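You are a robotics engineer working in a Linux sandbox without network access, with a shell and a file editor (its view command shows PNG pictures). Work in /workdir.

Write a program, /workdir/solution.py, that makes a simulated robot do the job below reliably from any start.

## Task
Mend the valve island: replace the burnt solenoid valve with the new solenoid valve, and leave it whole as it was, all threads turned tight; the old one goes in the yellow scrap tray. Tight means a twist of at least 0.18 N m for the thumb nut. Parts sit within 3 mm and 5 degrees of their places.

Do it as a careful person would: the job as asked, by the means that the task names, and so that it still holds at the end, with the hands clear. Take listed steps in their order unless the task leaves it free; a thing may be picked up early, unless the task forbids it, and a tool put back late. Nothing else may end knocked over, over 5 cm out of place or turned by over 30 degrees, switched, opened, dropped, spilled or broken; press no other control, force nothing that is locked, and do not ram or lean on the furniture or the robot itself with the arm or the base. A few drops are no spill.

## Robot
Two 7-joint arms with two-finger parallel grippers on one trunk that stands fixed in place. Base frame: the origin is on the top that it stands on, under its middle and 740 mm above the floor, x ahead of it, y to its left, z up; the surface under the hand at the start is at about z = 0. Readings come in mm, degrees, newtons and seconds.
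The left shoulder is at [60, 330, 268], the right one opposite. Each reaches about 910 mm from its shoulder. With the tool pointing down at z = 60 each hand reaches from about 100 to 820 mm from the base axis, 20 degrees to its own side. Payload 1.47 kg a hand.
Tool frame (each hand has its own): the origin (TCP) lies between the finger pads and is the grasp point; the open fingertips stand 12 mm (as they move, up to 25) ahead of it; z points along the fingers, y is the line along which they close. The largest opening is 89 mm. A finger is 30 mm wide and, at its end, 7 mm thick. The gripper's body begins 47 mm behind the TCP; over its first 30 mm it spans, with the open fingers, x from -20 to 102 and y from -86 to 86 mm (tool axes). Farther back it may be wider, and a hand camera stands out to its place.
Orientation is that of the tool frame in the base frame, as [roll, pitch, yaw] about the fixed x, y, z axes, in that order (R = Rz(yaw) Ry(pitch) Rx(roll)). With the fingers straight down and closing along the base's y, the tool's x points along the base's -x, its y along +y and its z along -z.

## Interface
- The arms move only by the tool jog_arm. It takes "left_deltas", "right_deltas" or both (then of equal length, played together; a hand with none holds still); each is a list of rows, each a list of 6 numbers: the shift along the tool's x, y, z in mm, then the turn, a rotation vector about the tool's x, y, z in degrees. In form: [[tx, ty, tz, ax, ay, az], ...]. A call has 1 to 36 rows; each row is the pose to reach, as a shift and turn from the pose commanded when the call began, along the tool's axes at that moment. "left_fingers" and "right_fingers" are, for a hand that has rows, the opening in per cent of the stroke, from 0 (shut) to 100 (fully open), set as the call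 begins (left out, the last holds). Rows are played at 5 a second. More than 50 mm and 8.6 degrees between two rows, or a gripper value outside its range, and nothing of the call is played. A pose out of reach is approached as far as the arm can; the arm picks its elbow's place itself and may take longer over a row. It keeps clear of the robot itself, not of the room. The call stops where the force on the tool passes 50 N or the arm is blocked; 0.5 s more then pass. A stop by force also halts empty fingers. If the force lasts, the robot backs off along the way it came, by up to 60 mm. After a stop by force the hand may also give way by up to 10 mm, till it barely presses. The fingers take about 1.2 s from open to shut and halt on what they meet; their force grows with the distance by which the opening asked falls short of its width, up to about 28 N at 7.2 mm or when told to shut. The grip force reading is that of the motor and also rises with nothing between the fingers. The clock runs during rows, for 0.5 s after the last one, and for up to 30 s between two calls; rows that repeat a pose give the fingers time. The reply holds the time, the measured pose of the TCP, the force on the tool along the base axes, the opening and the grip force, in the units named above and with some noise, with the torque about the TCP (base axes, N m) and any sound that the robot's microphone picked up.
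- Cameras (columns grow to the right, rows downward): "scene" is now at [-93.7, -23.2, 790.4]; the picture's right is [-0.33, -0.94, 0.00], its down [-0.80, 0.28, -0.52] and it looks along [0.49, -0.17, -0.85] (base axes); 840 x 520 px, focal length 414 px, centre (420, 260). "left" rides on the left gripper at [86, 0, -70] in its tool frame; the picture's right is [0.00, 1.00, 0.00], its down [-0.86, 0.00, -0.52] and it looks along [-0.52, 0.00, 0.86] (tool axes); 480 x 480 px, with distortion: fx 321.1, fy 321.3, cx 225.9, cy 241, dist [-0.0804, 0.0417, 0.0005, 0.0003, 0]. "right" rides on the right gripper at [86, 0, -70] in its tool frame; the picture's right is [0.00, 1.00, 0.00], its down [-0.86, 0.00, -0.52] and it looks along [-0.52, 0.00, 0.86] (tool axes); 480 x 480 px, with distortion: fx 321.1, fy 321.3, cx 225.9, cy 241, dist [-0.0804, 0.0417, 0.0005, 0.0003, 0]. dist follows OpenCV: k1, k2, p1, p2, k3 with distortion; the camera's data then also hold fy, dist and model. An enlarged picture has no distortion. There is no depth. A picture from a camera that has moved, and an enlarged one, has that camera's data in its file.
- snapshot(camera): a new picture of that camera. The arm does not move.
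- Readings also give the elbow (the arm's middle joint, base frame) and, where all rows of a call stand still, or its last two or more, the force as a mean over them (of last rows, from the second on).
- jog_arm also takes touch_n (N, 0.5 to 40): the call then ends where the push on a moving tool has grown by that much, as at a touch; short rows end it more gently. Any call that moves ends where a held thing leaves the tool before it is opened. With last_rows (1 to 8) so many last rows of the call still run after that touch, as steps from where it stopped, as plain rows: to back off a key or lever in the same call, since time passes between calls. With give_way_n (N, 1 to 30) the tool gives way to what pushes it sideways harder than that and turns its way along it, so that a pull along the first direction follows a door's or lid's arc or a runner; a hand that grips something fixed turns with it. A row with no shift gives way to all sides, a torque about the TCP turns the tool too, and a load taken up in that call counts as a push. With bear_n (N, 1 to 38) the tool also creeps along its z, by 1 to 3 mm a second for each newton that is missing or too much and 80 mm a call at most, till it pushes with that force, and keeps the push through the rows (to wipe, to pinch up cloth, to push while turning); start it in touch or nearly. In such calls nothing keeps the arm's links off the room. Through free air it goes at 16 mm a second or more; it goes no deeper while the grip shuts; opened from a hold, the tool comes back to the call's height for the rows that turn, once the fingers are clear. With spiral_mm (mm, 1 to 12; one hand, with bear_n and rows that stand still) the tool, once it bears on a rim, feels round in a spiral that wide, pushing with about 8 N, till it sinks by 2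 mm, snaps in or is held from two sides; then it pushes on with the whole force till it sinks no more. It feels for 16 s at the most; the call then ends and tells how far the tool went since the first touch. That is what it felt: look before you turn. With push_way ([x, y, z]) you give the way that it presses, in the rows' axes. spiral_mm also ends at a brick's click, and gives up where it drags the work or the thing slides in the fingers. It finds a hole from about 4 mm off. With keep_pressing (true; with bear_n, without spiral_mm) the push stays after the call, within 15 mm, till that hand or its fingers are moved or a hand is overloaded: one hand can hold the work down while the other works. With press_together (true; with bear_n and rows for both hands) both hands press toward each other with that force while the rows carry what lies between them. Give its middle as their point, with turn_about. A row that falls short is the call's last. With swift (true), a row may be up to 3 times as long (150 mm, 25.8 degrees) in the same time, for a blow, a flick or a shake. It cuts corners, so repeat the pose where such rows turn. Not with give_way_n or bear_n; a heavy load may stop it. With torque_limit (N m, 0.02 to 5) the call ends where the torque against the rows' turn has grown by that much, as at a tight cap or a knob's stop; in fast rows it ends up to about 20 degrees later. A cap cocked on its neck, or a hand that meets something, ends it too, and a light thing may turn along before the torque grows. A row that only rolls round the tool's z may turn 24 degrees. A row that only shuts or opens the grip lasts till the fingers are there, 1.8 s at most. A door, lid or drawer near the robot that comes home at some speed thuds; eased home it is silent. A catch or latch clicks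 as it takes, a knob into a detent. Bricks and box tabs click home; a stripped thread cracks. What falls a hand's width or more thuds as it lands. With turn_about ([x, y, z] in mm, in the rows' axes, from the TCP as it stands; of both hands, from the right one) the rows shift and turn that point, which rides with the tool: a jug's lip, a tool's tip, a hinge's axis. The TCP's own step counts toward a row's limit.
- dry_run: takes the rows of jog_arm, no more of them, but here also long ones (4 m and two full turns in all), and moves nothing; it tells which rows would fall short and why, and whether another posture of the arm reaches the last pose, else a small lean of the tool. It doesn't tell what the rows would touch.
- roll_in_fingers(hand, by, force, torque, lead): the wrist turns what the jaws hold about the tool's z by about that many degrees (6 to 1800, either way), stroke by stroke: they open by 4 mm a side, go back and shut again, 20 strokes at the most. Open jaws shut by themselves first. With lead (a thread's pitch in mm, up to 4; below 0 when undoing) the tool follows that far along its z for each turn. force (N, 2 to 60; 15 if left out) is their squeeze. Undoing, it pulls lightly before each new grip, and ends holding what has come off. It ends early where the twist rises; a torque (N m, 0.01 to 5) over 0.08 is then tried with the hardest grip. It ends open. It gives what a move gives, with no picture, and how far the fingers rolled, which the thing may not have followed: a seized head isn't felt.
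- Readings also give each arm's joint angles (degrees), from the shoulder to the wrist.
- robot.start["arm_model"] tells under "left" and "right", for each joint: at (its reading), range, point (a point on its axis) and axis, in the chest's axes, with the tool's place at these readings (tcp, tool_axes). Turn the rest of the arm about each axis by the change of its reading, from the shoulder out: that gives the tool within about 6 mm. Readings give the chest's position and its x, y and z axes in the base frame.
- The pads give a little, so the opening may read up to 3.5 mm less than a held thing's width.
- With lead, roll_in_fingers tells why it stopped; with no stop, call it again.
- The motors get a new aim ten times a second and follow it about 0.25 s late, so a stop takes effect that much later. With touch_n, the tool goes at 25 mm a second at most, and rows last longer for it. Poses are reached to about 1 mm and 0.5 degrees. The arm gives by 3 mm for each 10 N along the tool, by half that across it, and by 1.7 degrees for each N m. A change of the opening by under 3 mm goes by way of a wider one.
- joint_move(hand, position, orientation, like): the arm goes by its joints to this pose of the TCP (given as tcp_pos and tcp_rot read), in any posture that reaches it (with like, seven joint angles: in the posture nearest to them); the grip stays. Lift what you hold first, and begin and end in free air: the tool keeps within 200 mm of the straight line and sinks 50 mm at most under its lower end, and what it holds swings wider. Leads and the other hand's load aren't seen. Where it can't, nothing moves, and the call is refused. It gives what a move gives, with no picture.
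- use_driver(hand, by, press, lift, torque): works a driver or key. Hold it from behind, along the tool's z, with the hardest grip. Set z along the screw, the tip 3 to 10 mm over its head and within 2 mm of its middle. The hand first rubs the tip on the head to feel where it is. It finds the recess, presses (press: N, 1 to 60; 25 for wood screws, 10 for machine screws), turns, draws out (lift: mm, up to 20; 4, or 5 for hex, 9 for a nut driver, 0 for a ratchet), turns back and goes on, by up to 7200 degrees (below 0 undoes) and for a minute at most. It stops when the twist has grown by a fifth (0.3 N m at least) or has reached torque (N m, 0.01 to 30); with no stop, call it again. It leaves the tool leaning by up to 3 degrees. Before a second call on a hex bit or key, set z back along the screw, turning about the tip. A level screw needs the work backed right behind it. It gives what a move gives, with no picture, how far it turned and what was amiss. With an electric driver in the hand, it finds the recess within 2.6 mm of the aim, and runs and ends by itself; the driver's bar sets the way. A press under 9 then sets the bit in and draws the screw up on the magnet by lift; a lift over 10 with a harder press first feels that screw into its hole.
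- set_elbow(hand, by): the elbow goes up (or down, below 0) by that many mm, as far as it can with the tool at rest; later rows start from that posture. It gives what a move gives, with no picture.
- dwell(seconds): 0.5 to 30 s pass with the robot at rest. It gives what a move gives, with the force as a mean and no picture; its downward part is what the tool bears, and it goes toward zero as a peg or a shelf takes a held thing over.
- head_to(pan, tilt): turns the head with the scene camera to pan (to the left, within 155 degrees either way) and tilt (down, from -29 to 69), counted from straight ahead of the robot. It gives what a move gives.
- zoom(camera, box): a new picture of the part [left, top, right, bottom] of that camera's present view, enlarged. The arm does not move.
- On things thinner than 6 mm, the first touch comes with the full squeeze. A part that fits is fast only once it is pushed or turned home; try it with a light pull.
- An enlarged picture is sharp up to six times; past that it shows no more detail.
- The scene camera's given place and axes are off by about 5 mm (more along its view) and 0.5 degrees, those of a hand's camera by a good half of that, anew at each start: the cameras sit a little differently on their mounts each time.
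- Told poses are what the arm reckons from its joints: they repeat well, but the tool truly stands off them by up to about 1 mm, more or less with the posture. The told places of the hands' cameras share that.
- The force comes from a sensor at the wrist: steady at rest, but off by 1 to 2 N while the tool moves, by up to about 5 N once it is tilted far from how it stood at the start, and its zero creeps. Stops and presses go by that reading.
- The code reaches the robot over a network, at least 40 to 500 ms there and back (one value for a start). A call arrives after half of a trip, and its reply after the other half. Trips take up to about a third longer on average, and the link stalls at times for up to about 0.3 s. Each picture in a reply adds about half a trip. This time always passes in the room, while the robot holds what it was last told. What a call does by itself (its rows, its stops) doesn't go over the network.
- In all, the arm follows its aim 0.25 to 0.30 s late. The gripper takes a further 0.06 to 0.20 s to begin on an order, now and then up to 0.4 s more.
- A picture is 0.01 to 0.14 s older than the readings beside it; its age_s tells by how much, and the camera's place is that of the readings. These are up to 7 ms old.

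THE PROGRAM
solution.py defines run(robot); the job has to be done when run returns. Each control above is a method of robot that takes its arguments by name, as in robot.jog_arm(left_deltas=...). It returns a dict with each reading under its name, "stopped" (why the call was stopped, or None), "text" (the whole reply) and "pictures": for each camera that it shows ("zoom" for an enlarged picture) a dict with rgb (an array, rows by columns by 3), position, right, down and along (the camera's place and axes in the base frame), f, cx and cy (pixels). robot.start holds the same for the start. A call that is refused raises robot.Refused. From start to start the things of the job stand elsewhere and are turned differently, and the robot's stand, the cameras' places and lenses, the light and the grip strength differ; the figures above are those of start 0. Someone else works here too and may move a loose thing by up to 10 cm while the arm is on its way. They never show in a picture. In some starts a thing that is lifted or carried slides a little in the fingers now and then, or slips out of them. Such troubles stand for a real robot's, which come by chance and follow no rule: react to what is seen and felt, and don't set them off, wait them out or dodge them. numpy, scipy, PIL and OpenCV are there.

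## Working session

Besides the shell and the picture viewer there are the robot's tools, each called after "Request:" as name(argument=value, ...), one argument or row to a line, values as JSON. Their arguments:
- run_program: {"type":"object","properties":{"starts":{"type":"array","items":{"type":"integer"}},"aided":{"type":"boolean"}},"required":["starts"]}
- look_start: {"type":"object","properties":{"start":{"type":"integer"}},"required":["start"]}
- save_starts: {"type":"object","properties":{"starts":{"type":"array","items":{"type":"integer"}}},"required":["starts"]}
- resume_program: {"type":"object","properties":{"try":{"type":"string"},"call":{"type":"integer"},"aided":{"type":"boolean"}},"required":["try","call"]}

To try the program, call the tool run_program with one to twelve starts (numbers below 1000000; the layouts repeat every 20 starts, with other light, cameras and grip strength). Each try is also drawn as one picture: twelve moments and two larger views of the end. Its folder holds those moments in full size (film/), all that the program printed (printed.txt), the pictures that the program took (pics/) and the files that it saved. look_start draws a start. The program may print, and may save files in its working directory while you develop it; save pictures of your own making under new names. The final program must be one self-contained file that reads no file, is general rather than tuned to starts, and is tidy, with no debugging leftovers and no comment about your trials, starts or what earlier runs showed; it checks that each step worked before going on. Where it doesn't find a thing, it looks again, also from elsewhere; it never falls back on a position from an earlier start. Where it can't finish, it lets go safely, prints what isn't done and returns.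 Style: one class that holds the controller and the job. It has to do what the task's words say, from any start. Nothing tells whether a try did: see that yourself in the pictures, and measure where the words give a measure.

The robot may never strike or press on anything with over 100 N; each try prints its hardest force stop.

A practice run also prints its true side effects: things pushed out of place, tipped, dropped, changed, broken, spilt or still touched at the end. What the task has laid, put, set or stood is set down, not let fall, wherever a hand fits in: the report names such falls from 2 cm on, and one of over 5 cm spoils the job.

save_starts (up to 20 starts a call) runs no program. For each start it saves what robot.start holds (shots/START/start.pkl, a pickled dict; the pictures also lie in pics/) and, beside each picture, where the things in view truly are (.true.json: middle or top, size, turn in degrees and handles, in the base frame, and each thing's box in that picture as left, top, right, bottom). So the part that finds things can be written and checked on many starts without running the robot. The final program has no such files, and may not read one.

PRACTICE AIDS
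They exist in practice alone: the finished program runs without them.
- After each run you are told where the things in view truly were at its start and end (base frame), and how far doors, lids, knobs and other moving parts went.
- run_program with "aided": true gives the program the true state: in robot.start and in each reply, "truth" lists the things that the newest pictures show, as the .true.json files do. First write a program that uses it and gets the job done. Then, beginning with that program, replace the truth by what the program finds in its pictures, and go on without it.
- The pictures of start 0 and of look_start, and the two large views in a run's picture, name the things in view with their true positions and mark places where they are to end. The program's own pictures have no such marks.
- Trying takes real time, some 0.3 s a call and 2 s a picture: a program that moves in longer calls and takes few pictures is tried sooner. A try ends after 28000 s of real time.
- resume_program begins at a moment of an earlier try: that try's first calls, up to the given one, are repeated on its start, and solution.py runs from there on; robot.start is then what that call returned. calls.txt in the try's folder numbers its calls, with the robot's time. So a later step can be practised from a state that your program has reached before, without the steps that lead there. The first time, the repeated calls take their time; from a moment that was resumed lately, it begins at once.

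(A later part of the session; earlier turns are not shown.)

Request:
run_program(
  starts=[420,421,422,424,426,427,428,429,430,443],
)

```text
start 420: the program ran to its end; ended at 820 s after 343 calls; force stops 0; side effects: none; picture: runs/058_start420/film.png
truly, at the start (base frame, mm): clamp bar middle [310.0, -143.0, 69.0], turned -45.0 degrees; solenoid valve middle [273.0, -89.0, 50.0], turned -45.0 degrees; solenoid valve middle [296.0, -112.0, 50.0], turned -45.0 degrees; solenoid valve middle [318.0, -134.0, 50.0], turned -45.0 degrees; new solenoid valve middle [271.0, 51.0, 25.0], turned -10.0 degrees; solenoid valve middle [363.0, -180.0, 50.0], turned -45.0 degrees; thumb nut middle [231.0, -64.0, 72.0], turned -45.0 degrees; thumb nut middle [389.0, -222.0, 72.0], turned -45.0 degrees; contact bridge middle [330.0, -122.0, 78.0], turned -45.0 degrees; burnt solenoid valve middle [341.0, -157.0, 50.0], turned -45.0 degrees; yellow scrap tray top [537.0, -340.0, 4.0], turned -45.0 degrees; leaflet middle [485.0, 79.0, 133.0], turned -44.0 degrees; scrap tray middle [537.0, -340.0, 15.0], turned -45.0 degrees; valve holder middle [134.0, 64.0, 8.0], turned -45.0 degrees
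truly, at the end (base frame, mm): clamp bar middle [310.0, -142.0, 69.0], turned -45.0 degrees; solenoid valve middle [273.0, -89.0, 50.0], turned -45.0 degrees; solenoid valve middle [296.0, -112.0, 50.0], turned -45.0 degrees; solenoid valve middle [318.0, -134.0, 50.0], turned -45.0 degrees; new solenoid valve middle [341.0, -157.0, 50.0], turned -45.0 degrees; solenoid valve middle [363.0, -180.0, 50.0], turned -45.0 degrees; thumb nut middle [231.0, -64.0, 72.0], turned -61.0 degrees; thumb nut middle [389.0, -222.0, 72.0], turned -19.0 degrees; contact bridge middle [330.0, -123.0, 79.0], turned -45.0 degrees; burnt solenoid valve middle [537.0, -340.0, 29.0], turned 135.0 degrees; yellow scrap tray top [537.0, -340.0, 4.0], turned -45.0 degrees; leaflet middle [485.0, 79.0, 133.0], turned -44.0 degrees; valve holder middle [134.0, 64.0, 8.0], turned -45.0 degrees; scrap tray middle [537.0, -340.0, 15.0], turned -45.0 degrees
Done: look round
Done: take the contact bridge off
Done: take the nut at A off
Done: take the nut at E off
Done: take the clamp bar off
Done: find the burnt valve
Done: put the burnt valve in the tray
Done: plug the new valve in
Done: lay the clamp bar on
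Done: tighten the nut at A
Done: tighten the nut at E
Done: plug the contact bridge on

start 421: the program ran to its end; ended at 622 s after 294 calls; force stops 0; side effects: none; picture: runs/058_start421/film.png
truly, at the start (base frame, mm): clamp bar middle [345.0, -178.0, 69.0], turned -45.0 degrees; solenoid valve middle [308.0, -125.0, 50.0], turned -45.0 degrees; solenoid valve middle [331.0, -147.0, 50.0], turned -45.0 degrees; solenoid valve middle [354.0, -170.0, 50.0], turned -45.0 degrees; new solenoid valve middle [267.0, 17.0, 25.0], turned -132.0 degrees; solenoid valve middle [399.0, -215.0, 50.0], turned -45.0 degrees; thumb nut middle [266.0, -99.0, 72.0], turned -45.0 degrees; thumb nut middle [424.0, -257.0, 72.0], turned -45.0 degrees; contact bridge middle [366.0, -158.0, 78.0], turned -45.0 degrees; burnt solenoid valve middle [376.0, -192.0, 50.0], turned -45.0 degrees; yellow scrap tray top [573.0, -375.0, 4.0], turned -45.0 degrees; scrap tray middle [573.0, -375.0, 15.0], turned -45.0 degrees; leaflet middle [488.0, 59.0, 133.0], turned -40.0 degrees; valve holder middle [170.0, 28.0, 8.0], turned -45.0 degrees
truly, at the end (base frame, mm): clamp bar middle [346.0, -178.0, 69.0], turned -45.0 degrees; solenoid valve middle [308.0, -125.0, 50.0], turned -45.0 degrees; solenoid valve middle [331.0, -147.0, 50.0], turned -45.0 degrees; solenoid valve middle [354.0, -170.0, 50.0], turned -45.0 degrees; new solenoid valve middle [376.0, -192.0, 50.0], turned -45.0 degrees; solenoid valve middle [399.0, -215.0, 50.0], turned -45.0 degrees; thumb nut middle [266.0, -99.0, 72.0], turned -51.0 degrees; thumb nut middle [424.0, -257.0, 72.0], turned 27.0 degrees; contact bridge middle [366.0, -158.0, 78.0], turned -45.0 degrees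; burnt solenoid valve middle [573.0, -375.0, 29.0], turned -45.0 degrees; yellow scrap tray top [573.0, -375.0, 4.0], turned -45.0 degrees; leaflet middle [488.0, 59.0, 133.0], turned -40.0 degrees; valve holder middle [170.0, 28.0, 8.0], turned -45.0 degrees; scrap tray middle [573.0, -375.0, 15.0], turned -45.0 degrees
Done: look round
Done: take the contact bridge off
Done: take the nut at A off
Done: take the nut at E off
Done: take the clamp bar off
Done: find the burnt valve
Done: put the burnt valve in the tray
Done: plug the new valve in
Done: lay the clamp bar on
Done: tighten the nut at A
Done: tighten the nut at E
Done: plug the contact bridge on

start 422: the program ran to its end; ended at 1248 s after 408 calls; force stops 0; side effects: none; picture: runs/058_start422/film.png
truly, at the start (base frame, mm): clamp bar middle [274.0, -107.0, 69.0], turned -45.0 degrees; solenoid valve middle [238.0, -54.0, 50.0], turned -45.0 degrees; solenoid valve middle [260.0, -76.0, 50.0], turned -45.0 degrees; solenoid valve middle [283.0, -99.0, 50.0], turned -45.0 degrees; new solenoid valve middle [259.0, 80.0, 25.0], turned -108.0 degrees; solenoid valve middle [328.0, -144.0, 50.0], turned -45.0 degrees; thumb nut middle [195.0, -28.0, 72.0], turned -45.0 degrees; thumb nut middle [354.0, -187.0, 72.0], turned -45.0 degrees; contact bridge middle [295.0, -87.0, 78.0], turned -45.0 degrees; burnt solenoid valve middle [305.0, -122.0, 50.0], turned -45.0 degrees; yellow scrap tray top [502.0, -304.0, 4.0], turned -45.0 degrees; leaflet middle [490.0, 61.0, 133.0], turned -43.0 degrees; scrap tray middle [502.0, -304.0, 15.0], turned -45.0 degrees; valve holder middle [99.0, 99.0, 8.0], turned -45.0 degrees
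truly, at the end (base frame, mm): clamp bar middle [274.0, -106.0, 69.0], turned -45.0 degrees; solenoid valve middle [238.0, -54.0, 50.0], turned -45.0 degrees; solenoid valve middle [260.0, -76.0, 50.0], turned -45.0 degrees; solenoid valve middle [283.0, -99.0, 50.0], turned -45.0 degrees; new solenoid valve middle [306.0, -121.0, 50.0], turned -45.0 degrees; solenoid valve middle [328.0, -144.0, 50.0], turned -45.0 degrees; thumb nut middle [195.0, -28.0, 72.0], turned -77.0 degrees; thumb nut middle [354.0, -187.0, 72.0], turned -71.0 degrees; contact bridge middle [295.0, -87.0, 78.0], turned -45.0 degrees; burnt solenoid valve middle [502.0, -304.0, 29.0], turned 135.0 degrees; yellow scrap tray top [502.0, -304.0, 4.0], turned -45.0 degrees; leaflet middle [490.0, 61.0, 133.0], turned -43.0 degrees; valve holder middle [99.0, 99.0, 8.0], turned -45.0 degrees; scrap tray middle [502.0, -304.0, 15.0], turned -45.0 degrees
Done: look round
The bridge has slid far in the fingers.
The bridge slipped out of the fingers.
Done: take the contact bridge off
Done: take the nut at A off
Done: take the nut at E off
Done: take the clamp bar off
Done: find the burnt valve
The burnt valve slipped out of the fingers.
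Done: put the burnt valve in the tray
Done: plug the new valve in
Done: lay the clamp bar on
Done: tighten the nut at A
Done: tighten the nut at E
Done: plug the contact bridge on

start 424: the program ran to its end; ended at 730 s after 295 calls; force stops 0; side effects: none; picture: runs/058_start424/film.png
truly, at the start (base frame, mm): clamp bar middle [345.0, -178.0, 69.0], turned -45.0 degrees; solenoid valve middle [308.0, -124.0, 50.0], turned -45.0 degrees; solenoid valve middle [331.0, -147.0, 50.0], turned -45.0 degrees; solenoid valve middle [354.0, -170.0, 50.0], turned -45.0 degrees; new solenoid valve middle [221.0, 115.0, 25.0], turned -151.0 degrees; solenoid valve middle [399.0, -215.0, 50.0], turned -45.0 degrees; thumb nut middle [266.0, -99.0, 72.0], turned -45.0 degrees; thumb nut middle [424.0, -257.0, 72.0], turned -45.0 degrees; contact bridge middle [366.0, -158.0, 78.0], turned -45.0 degrees; burnt solenoid valve middle [376.0, -192.0, 50.0], turned -45.0 degrees; yellow scrap tray top [573.0, -375.0, 4.0], turned -45.0 degrees; leaflet middle [498.0, 44.0, 133.0], turned -46.0 degrees; scrap tray middle [573.0, -375.0, 15.0], turned -45.0 degrees; valve holder middle [170.0, 28.0, 8.0], turned -45.0 degrees
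truly, at the end (base frame, mm): clamp bar middle [346.0, -178.0, 69.0], turned -45.0 degrees; solenoid valve middle [308.0, -124.0, 50.0], turned -45.0 degrees; solenoid valve middle [331.0, -147.0, 50.0], turned -45.0 degrees; solenoid valve middle [354.0, -170.0, 50.0], turned -45.0 degrees; new solenoid valve middle [376.0, -192.0, 50.0], turned -45.0 degrees; solenoid valve middle [399.0, -215.0, 50.0], turned -45.0 degrees; thumb nut middle [266.0, -99.0, 72.0], turned -60.0 degrees; thumb nut middle [424.0, -257.0, 72.0], turned 28.0 degrees; contact bridge middle [366.0, -158.0, 79.0], turned -45.0 degrees; burnt solenoid valve middle [572.0, -374.0, 29.0], turned 135.0 degrees; yellow scrap tray top [573.0, -375.0, 4.0], turned -45.0 degrees; leaflet middle [498.0, 44.0, 133.0], turned -46.0 degrees; valve holder middle [170.0, 28.0, 8.0], turned -45.0 degrees; scrap tray middle [573.0, -375.0, 15.0], turned -45.0 degrees
Done: look round
Done: take the contact bridge off
Done: take the nut at A off
Done: take the nut at E off
Done: take the clamp bar off
Done: find the burnt valve
Done: put the burnt valve in the tray
Done: plug the new valve in
Done: lay the clamp bar on
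Done: tighten the nut at A
Done: tighten the nut at E
Done: plug the contact bridge on

start 426: the program ran to its end; ended at 621 s after 291 calls; force stops 0; side effects: none; picture: runs/058_start426/film.png
truly, at the start (base frame, mm): clamp bar middle [345.0, -108.0, 69.0], turned -45.0 degrees; solenoid valve middle [308.0, -54.0, 50.0], turned -45.0 degrees; solenoid valve middle [331.0, -76.0, 50.0], turned -45.0 degrees; solenoid valve middle [354.0, -99.0, 50.0], turned -45.0 degrees; new solenoid valve middle [267.0, -149.0, 25.0], turned 14.0 degrees; solenoid valve middle [399.0, -144.0, 50.0], turned -45.0 degrees; thumb nut middle [266.0, -28.0, 72.0], turned -45.0 degrees; thumb nut middle [424.0, -187.0, 72.0], turned -45.0 degrees; contact bridge middle [366.0, -87.0, 78.0], turned -45.0 degrees; burnt solenoid valve middle [376.0, -122.0, 50.0], turned -45.0 degrees; yellow scrap tray top [573.0, -304.0, 4.0], turned -45.0 degrees; leaflet middle [533.0, 40.0, 133.0], turned -46.0 degrees; scrap tray middle [573.0, -304.0, 15.0], turned -45.0 degrees; valve holder middle [170.0, 99.0, 8.0], turned -45.0 degrees
truly, at the end (base frame, mm): clamp bar middle [345.0, -107.0, 69.0], turned -45.0 degrees; solenoid valve middle [308.0, -54.0, 50.0], turned -45.0 degrees; solenoid valve middle [331.0, -76.0, 50.0], turned -45.0 degrees; solenoid valve middle [354.0, -99.0, 50.0], turned -45.0 degrees; new solenoid valve middle [376.0, -122.0, 50.0], turned -45.0 degrees; solenoid valve middle [399.0, -144.0, 50.0], turned -45.0 degrees; thumb nut middle [266.0, -28.0, 72.0], turned -61.0 degrees; thumb nut middle [424.0, -187.0, 72.0], turned -63.0 degrees; contact bridge middle [366.0, -87.0, 78.0], turned -45.0 degrees; burnt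 solenoid valve middle [573.0, -303.0, 29.0], turned 135.0 degrees; yellow scrap tray top [573.0, -304.0, 4.0], turned -45.0 degrees; leaflet middle [533.0, 40.0, 133.0], turned -46.0 degrees; valve holder middle [170.0, 99.0, 8.0], turned -45.0 degrees; scrap tray middle [573.0, -304.0, 15.0], turned -45.0 degrees
Done: look round
Done: take the contact bridge off
Done: take the nut at A off
Done: take the nut at E off
Done: take the clamp bar off
Done: find the burnt valve
Done: put the burnt valve in the tray
Done: plug the new valve in
Done: lay the clamp bar on
Done: tighten the nut at A
Done: tighten the nut at E
Done: plug the contact bridge on

start 427: the program ran to its end; ended at 643 s after 294 calls; force stops 0; side effects: none; picture: runs/058_start427/film.png
truly, at the start (base frame, mm): clamp bar middle [368.0, -220.0, 69.0], turned -90.0 degrees; solenoid valve middle [380.0, -156.0, 50.0], turned -90.0 degrees; solenoid valve middle [380.0, -188.0, 50.0], turned -90.0 degrees; solenoid valve middle [380.0, -220.0, 50.0], turned -90.0 degrees; new solenoid valve middle [277.0, -83.0, 25.0], turned -32.0 degrees; solenoid valve middle [380.0, -284.0, 50.0], turned -90.0 degrees; thumb nut middle [368.0, -108.0, 72.0], turned -90.0 degrees; thumb nut middle [368.0, -332.0, 72.0], turned -90.0 degrees; contact bridge middle [397.0, -220.0, 78.0], turned -90.0 degrees; burnt solenoid valve middle [380.0, -252.0, 50.0], turned -90.0 degrees; yellow scrap tray top [390.0, -520.0, 4.0], turned -90.0 degrees; valve holder middle [390.0, 50.0, 8.0], turned -90.0 degrees; leaflet middle [629.0, -117.0, 133.0], turned -98.0 degrees; scrap tray middle [390.0, -520.0, 15.0], turned -90.0 degrees
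truly, at the end (base frame, mm): clamp bar middle [368.0, -220.0, 69.0], turned -90.0 degrees; solenoid valve middle [380.0, -156.0, 50.0], turned -90.0 degrees; solenoid valve middle [380.0, -188.0, 50.0], turned -90.0 degrees; solenoid valve middle [380.0, -220.0, 50.0], turned -90.0 degrees; new solenoid valve middle [380.0, -252.0, 50.0], turned -90.0 degrees; solenoid valve middle [380.0, -284.0, 50.0], turned -90.0 degrees; thumb nut middle [368.0, -108.0, 72.0], turned 8.0 degrees; thumb nut middle [368.0, -332.0, 72.0], turned -99.0 degrees; contact bridge middle [397.0, -220.0, 78.0], turned -90.0 degrees; burnt solenoid valve middle [390.0, -521.0, 29.0], turned 90.0 degrees; yellow scrap tray top [390.0, -520.0, 4.0], turned -90.0 degrees; leaflet middle [629.0, -117.0, 133.0], turned -98.0 degrees; valve holder middle [390.0, 50.0, 8.0], turned -90.0 degrees; scrap tray middle [390.0, -520.0, 15.0], turned -90.0 degrees
Done: look round
Done: take the contact bridge off
Done: take the nut at A off
Done: take the nut at E off
Done: take the clamp bar off
Done: find the burnt valve
Done: put the burnt valve in the tray
Done: plug the new valve in
Done: lay the clamp bar on
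Done: tighten the nut at A
Done: tighten the nut at E
Done: plug the contact bridge on

start 428: the program ran to its end; ended at 635 s after 292 calls; force stops 0; side effects: none; picture: runs/058_start428/film.png
truly, at the start (base frame, mm): clamp bar middle [274.0, -108.0, 69.0], turned -45.0 degrees; solenoid valve middle [238.0, -54.0, 50.0], turned -45.0 degrees; solenoid valve middle [260.0, -76.0, 50.0], turned -45.0 degrees; solenoid valve middle [283.0, -99.0, 50.0], turned -45.0 degrees; new solenoid valve middle [222.0, 107.0, 25.0], turned 153.0 degrees; solenoid valve middle [328.0, -144.0, 50.0], turned -45.0 degrees; thumb nut middle [195.0, -28.0, 72.0], turned -45.0 degrees; thumb nut middle [354.0, -187.0, 72.0], turned -45.0 degrees; contact bridge middle [295.0, -87.0, 78.0], turned -45.0 degrees; burnt solenoid valve middle [305.0, -122.0, 50.0], turned -45.0 degrees; yellow scrap tray top [502.0, -304.0, 4.0], turned -45.0 degrees; scrap tray middle [502.0, -304.0, 15.0], turned -45.0 degrees; leaflet middle [523.0, 9.0, 133.0], turned -49.0 degrees; valve holder middle [99.0, 99.0, 8.0], turned -45.0 degrees
truly, at the end (base frame, mm): clamp bar middle [274.0, -107.0, 69.0], turned -45.0 degrees; solenoid valve middle [238.0, -54.0, 50.0], turned -45.0 degrees; solenoid valve middle [260.0, -76.0, 50.0], turned -45.0 degrees; solenoid valve middle [283.0, -99.0, 50.0], turned -45.0 degrees; new solenoid valve middle [306.0, -122.0, 50.0], turned -45.0 degrees; solenoid valve middle [328.0, -144.0, 50.0], turned -45.0 degrees; thumb nut middle [195.0, -28.0, 72.0], turned -77.0 degrees; thumb nut middle [354.0, -187.0, 72.0], turned -72.0 degrees; contact bridge middle [295.0, -87.0, 78.0], turned -45.0 degrees; burnt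 solenoid valve middle [502.0, -304.0, 29.0], turned -45.0 degrees; yellow scrap tray top [502.0, -304.0, 4.0], turned -45.0 degrees; leaflet middle [523.0, 9.0, 133.0], turned -49.0 degrees; valve holder middle [99.0, 99.0, 8.0], turned -45.0 degrees; scrap tray middle [502.0, -304.0, 15.0], turned -45.0 degrees
Done: look round
Done: take the contact bridge off
Done: take the nut at A off
Done: take the nut at E off
Done: take the clamp bar off
Done: find the burnt valve
Done: put the burnt valve in the tray
Done: plug the new valve in
Done: lay the clamp bar on
Done: tighten the nut at A
Done: tighten the nut at E
Done: plug the contact bridge on

start 429: the program ran to its end; ended at 1008 s after 405 calls; force stops 0; side effects: none; picture: runs/058_start429/film.png
truly, at the start (base frame, mm): clamp bar middle [274.0, -108.0, 69.0], turned -45.0 degrees; solenoid valve middle [238.0, -54.0, 50.0], turned -45.0 degrees; solenoid valve middle [260.0, -76.0, 50.0], turned -45.0 degrees; solenoid valve middle [283.0, -99.0, 50.0], turned -45.0 degrees; new solenoid valve middle [35.0, 177.0, 25.0], turned 70.0 degrees; solenoid valve middle [328.0, -144.0, 50.0], turned -45.0 degrees; thumb nut middle [195.0, -28.0, 72.0], turned -45.0 degrees; thumb nut middle [354.0, -187.0, 72.0], turned -45.0 degrees; contact bridge middle [295.0, -87.0, 78.0], turned -45.0 degrees; burnt solenoid valve middle [305.0, -122.0, 50.0], turned -45.0 degrees; yellow scrap tray top [502.0, -304.0, 4.0], turned -45.0 degrees; leaflet middle [468.0, 69.0, 133.0], turned -41.0 degrees; scrap tray middle [502.0, -304.0, 15.0], turned -45.0 degrees; valve holder middle [99.0, 99.0, 8.0], turned -45.0 degrees
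truly, at the end (base frame, mm): clamp bar middle [274.0, -106.0, 69.0], turned -45.0 degrees; solenoid valve middle [238.0, -54.0, 50.0], turned -45.0 degrees; solenoid valve middle [260.0, -76.0, 50.0], turned -45.0 degrees; solenoid valve middle [283.0, -99.0, 50.0], turned -45.0 degrees; new solenoid valve middle [306.0, -122.0, 50.0], turned -45.0 degrees; solenoid valve middle [328.0, -144.0, 50.0], turned -45.0 degrees; thumb nut middle [195.0, -28.0, 72.0], turned -167.0 degrees; thumb nut middle [354.0, -187.0, 72.0], turned -71.0 degrees; contact bridge middle [295.0, -87.0, 78.0], turned -45.0 degrees; burnt solenoid valve middle [502.0, -305.0, 29.0], turned -45.0 degrees; yellow scrap tray top [502.0, -304.0, 4.0], turned -45.0 degrees; leaflet middle [468.0, 69.0, 133.0], turned -41.0 degrees; valve holder middle [99.0, 99.0, 8.0], turned -45.0 degrees; scrap tray middle [502.0, -304.0, 15.0], turned -45.0 degrees
Done: look round
Done: take the contact bridge off
Done: take the nut at A off
Done: take the nut at E off
Done: take the clamp bar off
Done: find the burnt valve
Done: put the burnt valve in the tray
Done: plug the new valve in
Done: lay the clamp bar on
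The nut at A slipped out of the fingers.
Done: tighten the nut at A
Done: tighten the nut at E
Done: plug the contact bridge on

start 430: the program ran to its end; ended at 743 s after 307 calls; force stops 0; side effects: none; picture: runs/058_start430/film.png
truly, at the start (base frame, mm): clamp bar middle [274.0, -108.0, 69.0], turned -45.0 degrees; solenoid valve middle [238.0, -54.0, 50.0], turned -45.0 degrees; solenoid valve middle [260.0, -76.0, 50.0], turned -45.0 degrees; solenoid valve middle [283.0, -99.0, 50.0], turned -45.0 degrees; new solenoid valve middle [143.0, -84.0, 25.0], turned -6.0 degrees; solenoid valve middle [328.0, -144.0, 50.0], turned -45.0 degrees; thumb nut middle [195.0, -28.0, 72.0], turned -45.0 degrees; thumb nut middle [354.0, -187.0, 72.0], turned -45.0 degrees; contact bridge middle [295.0, -87.0, 78.0], turned -45.0 degrees; burnt solenoid valve middle [305.0, -122.0, 50.0], turned -45.0 degrees; yellow scrap tray top [502.0, -304.0, 4.0], turned -45.0 degrees; leaflet middle [473.0, 51.0, 133.0], turned -39.0 degrees; scrap tray middle [502.0, -304.0, 15.0], turned -45.0 degrees
truly, at the end (base frame, mm): clamp bar middle [275.0, -107.0, 69.0], turned -45.0 degrees; solenoid valve middle [238.0, -54.0, 50.0], turned -45.0 degrees; solenoid valve middle [260.0, -76.0, 50.0], turned -45.0 degrees; solenoid valve middle [283.0, -99.0, 50.0], turned -45.0 degrees; new solenoid valve middle [306.0, -122.0, 50.0], turned -45.0 degrees; solenoid valve middle [328.0, -144.0, 50.0], turned -45.0 degrees; thumb nut middle [195.0, -28.0, 72.0], turned -77.0 degrees; thumb nut middle [354.0, -187.0, 72.0], turned -72.0 degrees; contact bridge middle [295.0, -87.0, 78.0], turned -45.0 degrees; burnt solenoid valve middle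 [503.0, -305.0, 29.0], turned -45.0 degrees; yellow scrap tray top [502.0, -304.0, 4.0], turned -45.0 degrees; leaflet middle [473.0, 51.0, 133.0], turned -39.0 degrees; valve holder middle [99.0, 99.0, 8.0], turned -45.0 degrees; scrap tray middle [502.0, -304.0, 15.0], turned -45.0 degrees
Done: look round
Done: take the contact bridge off
Done: take the nut at A off
Done: take the nut at E off
Done: take the clamp bar off
Done: find the burnt valve
Done: put the burnt valve in the tray
Done: plug the new valve in
The bar slipped out of the fingers.
Done: lay the clamp bar on
Done: tighten the nut at A
Done: tighten the nut at E
Done: plug the contact bridge on

start 443: the program ran to its end; ended at 850 s after 338 calls; force stops 0; side effects: none; picture: runs/058_start443/film.png
truly, at the start (base frame, mm): clamp bar middle [345.0, -108.0, 69.0], turned -45.0 degrees; solenoid valve middle [308.0, -54.0, 50.0], turned -45.0 degrees; solenoid valve middle [331.0, -76.0, 50.0], turned -45.0 degrees; solenoid valve middle [354.0, -99.0, 50.0], turned -45.0 degrees; new solenoid valve middle [266.0, -138.0, 25.0], turned -43.0 degrees; solenoid valve middle [399.0, -144.0, 50.0], turned -45.0 degrees; thumb nut middle [266.0, -28.0, 72.0], turned -45.0 degrees; thumb nut middle [424.0, -187.0, 72.0], turned -45.0 degrees; contact bridge middle [366.0, -87.0, 78.0], turned -45.0 degrees; burnt solenoid valve middle [376.0, -122.0, 50.0], turned -45.0 degrees; yellow scrap tray top [573.0, -304.0, 4.0], turned -45.0 degrees; leaflet middle [593.0, 10.0, 133.0], turned -43.0 degrees; scrap tray middle [573.0, -304.0, 15.0], turned -45.0 degrees; valve holder middle [170.0, 99.0, 8.0], turned -45.0 degrees
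truly, at the end (base frame, mm): clamp bar middle [345.0, -106.0, 69.0], turned -45.0 degrees; solenoid valve middle [308.0, -54.0, 50.0], turned -45.0 degrees; solenoid valve middle [331.0, -76.0, 50.0], turned -45.0 degrees; solenoid valve middle [354.0, -99.0, 50.0], turned -45.0 degrees; new solenoid valve middle [376.0, -122.0, 50.0], turned -45.0 degrees; solenoid valve middle [399.0, -144.0, 50.0], turned -45.0 degrees; thumb nut middle [266.0, -28.0, 72.0], turned -61.0 degrees; thumb nut middle [424.0, -187.0, 72.0], turned -69.0 degrees; contact bridge middle [366.0, -87.0, 78.0], turned -45.0 degrees; burnt solenoid valve middle [574.0, -304.0, 29.0], turned 135.0 degrees; yellow scrap tray top [573.0, -304.0, 4.0], turned -45.0 degrees; leaflet middle [593.0, 10.0, 133.0], turned -43.0 degrees; valve holder middle [170.0, 99.0, 8.0], turned -45.0 degrees; scrap tray middle [573.0, -304.0, 15.0], turned -45.0 degrees
Done: look round
Done: take the contact bridge off
Done: take the nut at A off
Done: take the nut at E off
Done: take the clamp bar off
Done: find the burnt valve
Done: put the burnt valve in the tray
The new valve slipped out of the fingers.
Done: plug the new valve in
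Done: lay the clamp bar on
Done: tighten the nut at A
Done: tighten the nut at E
Done: plug the contact bridge on
```

View /workdir/runs/058_start429/film.png

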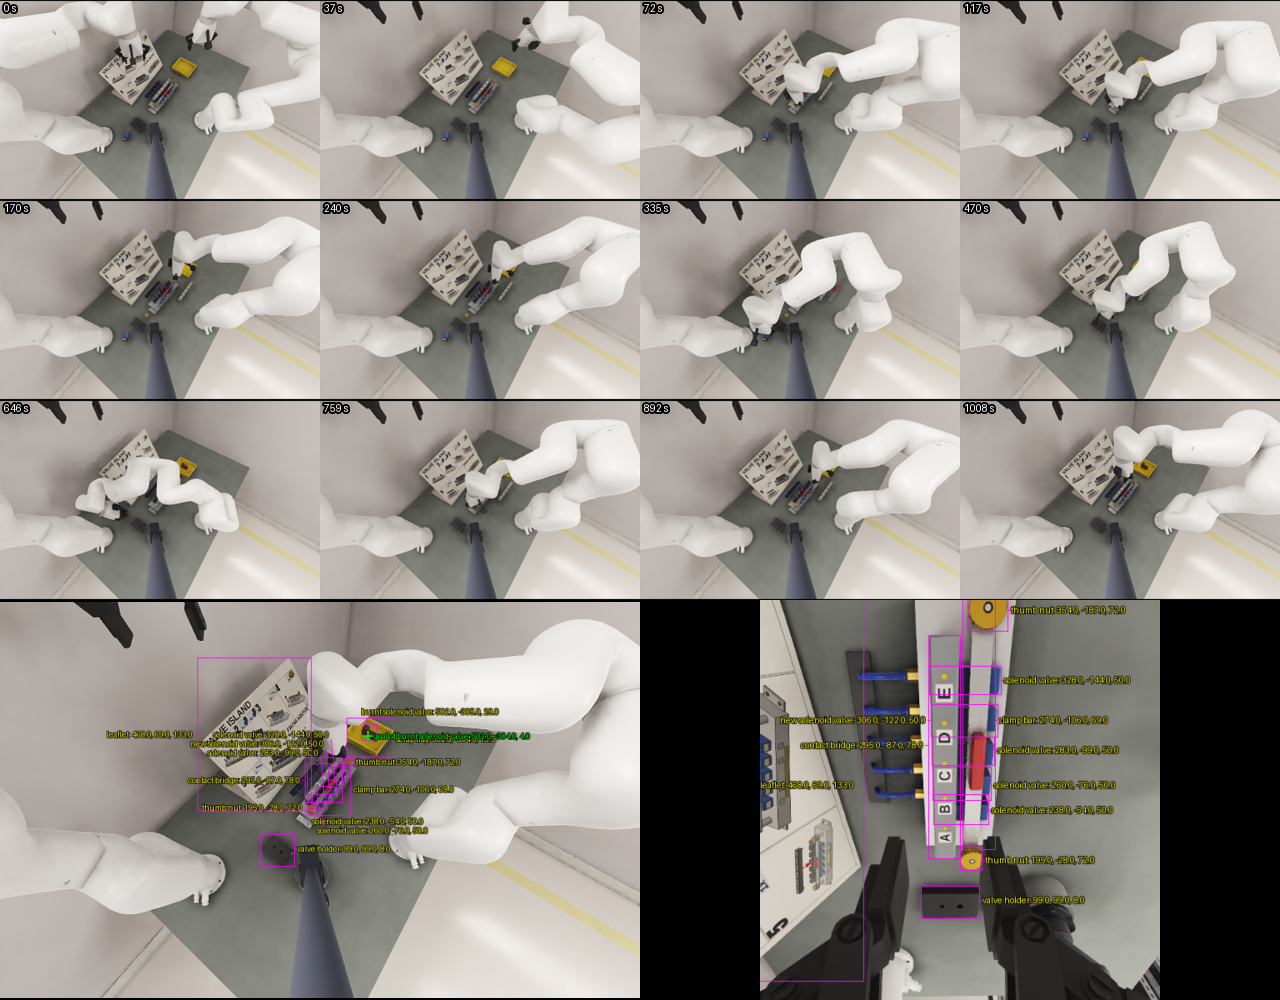

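View /workdir/runs/058_start422/film.png

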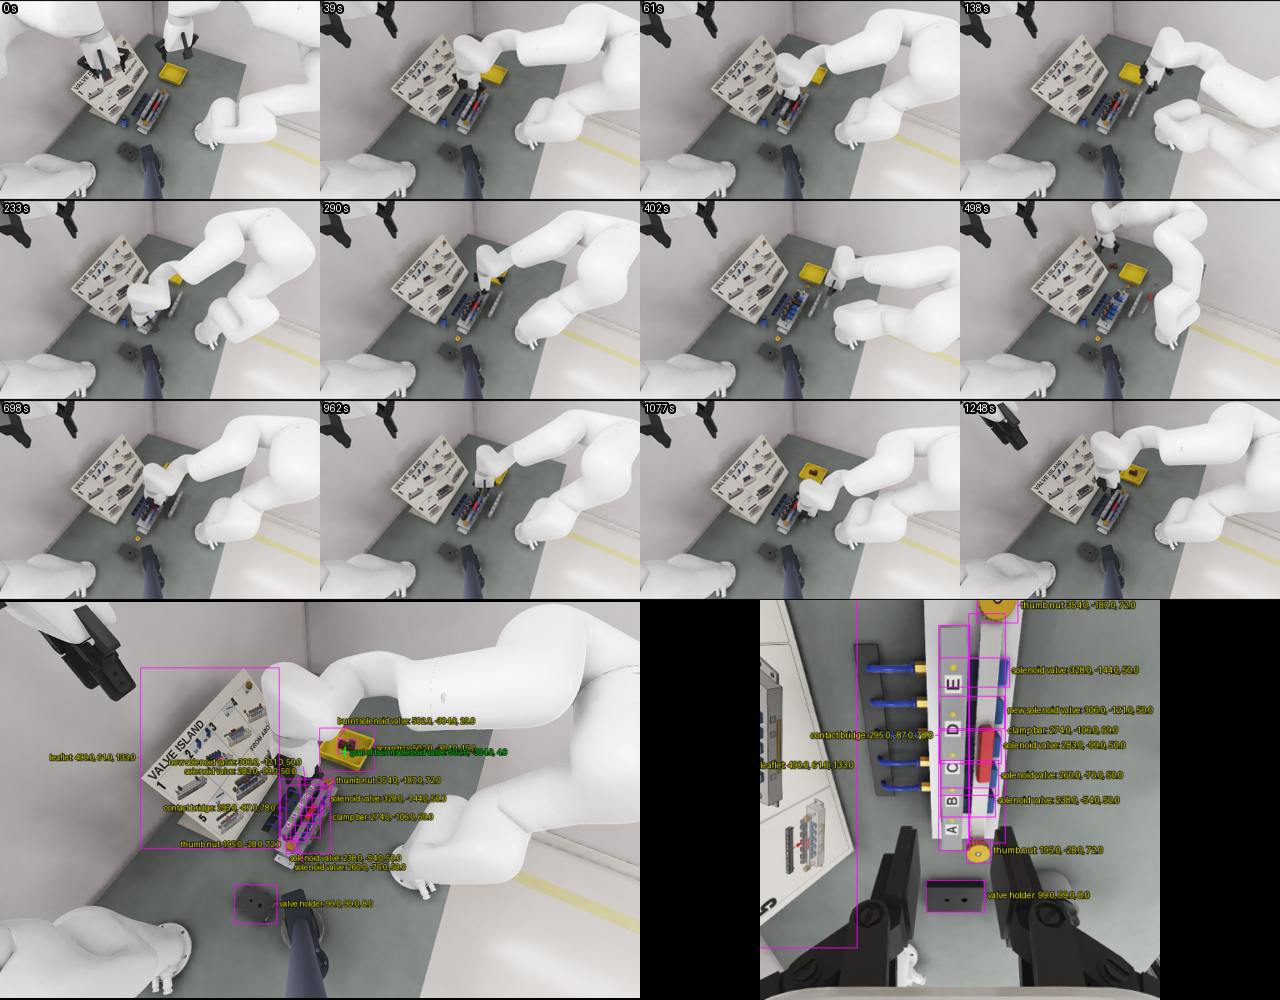

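```bash
cd /workdir; cmp solution.py tmp/final_058.py && echo same; grep -n -i "pickle\|open(\|truth\|imwrite\|Dev\b\|RESUME\|trial\|start [0-9]" solution.py; grep -c "^class " solution.py; grep -n "print(" solution.py; awk 'length>124' solution.py | wc -l; grep -n "#" solution.py | grep -v "# -----" | cut -c1-150
```

```text
same
1
1372:                print(trouble)
1465:            print(f"The burnt valve slipped over the tray and is left as it fell: {trouble}.")
1546:            print(trouble)
1572:                print(f"Stopped: {str(trouble).rstrip('.')}. Not done: {'; '.join(words for words, _ in steps[index:])}.")
1574:            print("Done:", words)
0
107:# A shape is a list of convex marks, its body first: (what sets it off from its surround, its points, is it solid).
153:# The boxes that a thing fills, each as its lowest and its highest corner.
163:SOLIDS["holder"] = np.array([((-300, -23, 0), (-240, 67, 16))])    # in the island's frame
164:LEVELS = (0, 34, 60, 74)    # the heights on which a fallen part may come to rest
166:# For each part: the TCP's height over its foot in the grip, its width between the fingers,
167:# and how far over its seat it first meets the island.
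171:# The ways in which each part can lie on the table, upright first, and those in which it may lie after a fall.
210:DOWN = frame(rx=180)    # the tool pointing down, with its camera toward x
211:PADS = frame(z=18)      # the middle of a grip in the tool's frame
212:WRIST_TURN = 140        # how far the last joint is turned either way
213:HOVER = 55              # how far over a grip the hand stands to look
215:TURNING_HEIGHT = 33     # of the TCP over a nut's seat while it turns the nut
216:PITCH = 1.0             # of the nuts' thread
217:THREAD = 5.7            # how far a nut rises before it is off its thread
218:TIGHT, FIRM = 0.25, 0.45    # the twists (N m) that a nut has to withstand, and that it is given at most
219:DOUBT = 5               # how far a hand's camera may sit from its told place
220:LIKELY = 0.45           # the share of a thing's outline that a picture has to show
233:        self.aim = {hand: self.tool(hand) for hand in HANDS}        # the commanded poses
234:        self.lenses, self.mount = {}, {}        # each camera's whole view, and its pose on what carries it
237:        self.hand = self.worker = HANDS[0]      # the hand now in use, and the one that works on the island
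239:        self.lies = {}                          # the pose of each thing that is not in the hand
240:        self.homes = {}                         # the pose of each part in its seat
242:        self.grip = self.seems = np.eye(4)      # the held part's pose in the tool's frame, and how a picture showed it
243:        self.cells, self.bare = None, None      # a grid over the table, and where it was seen to be empty
```

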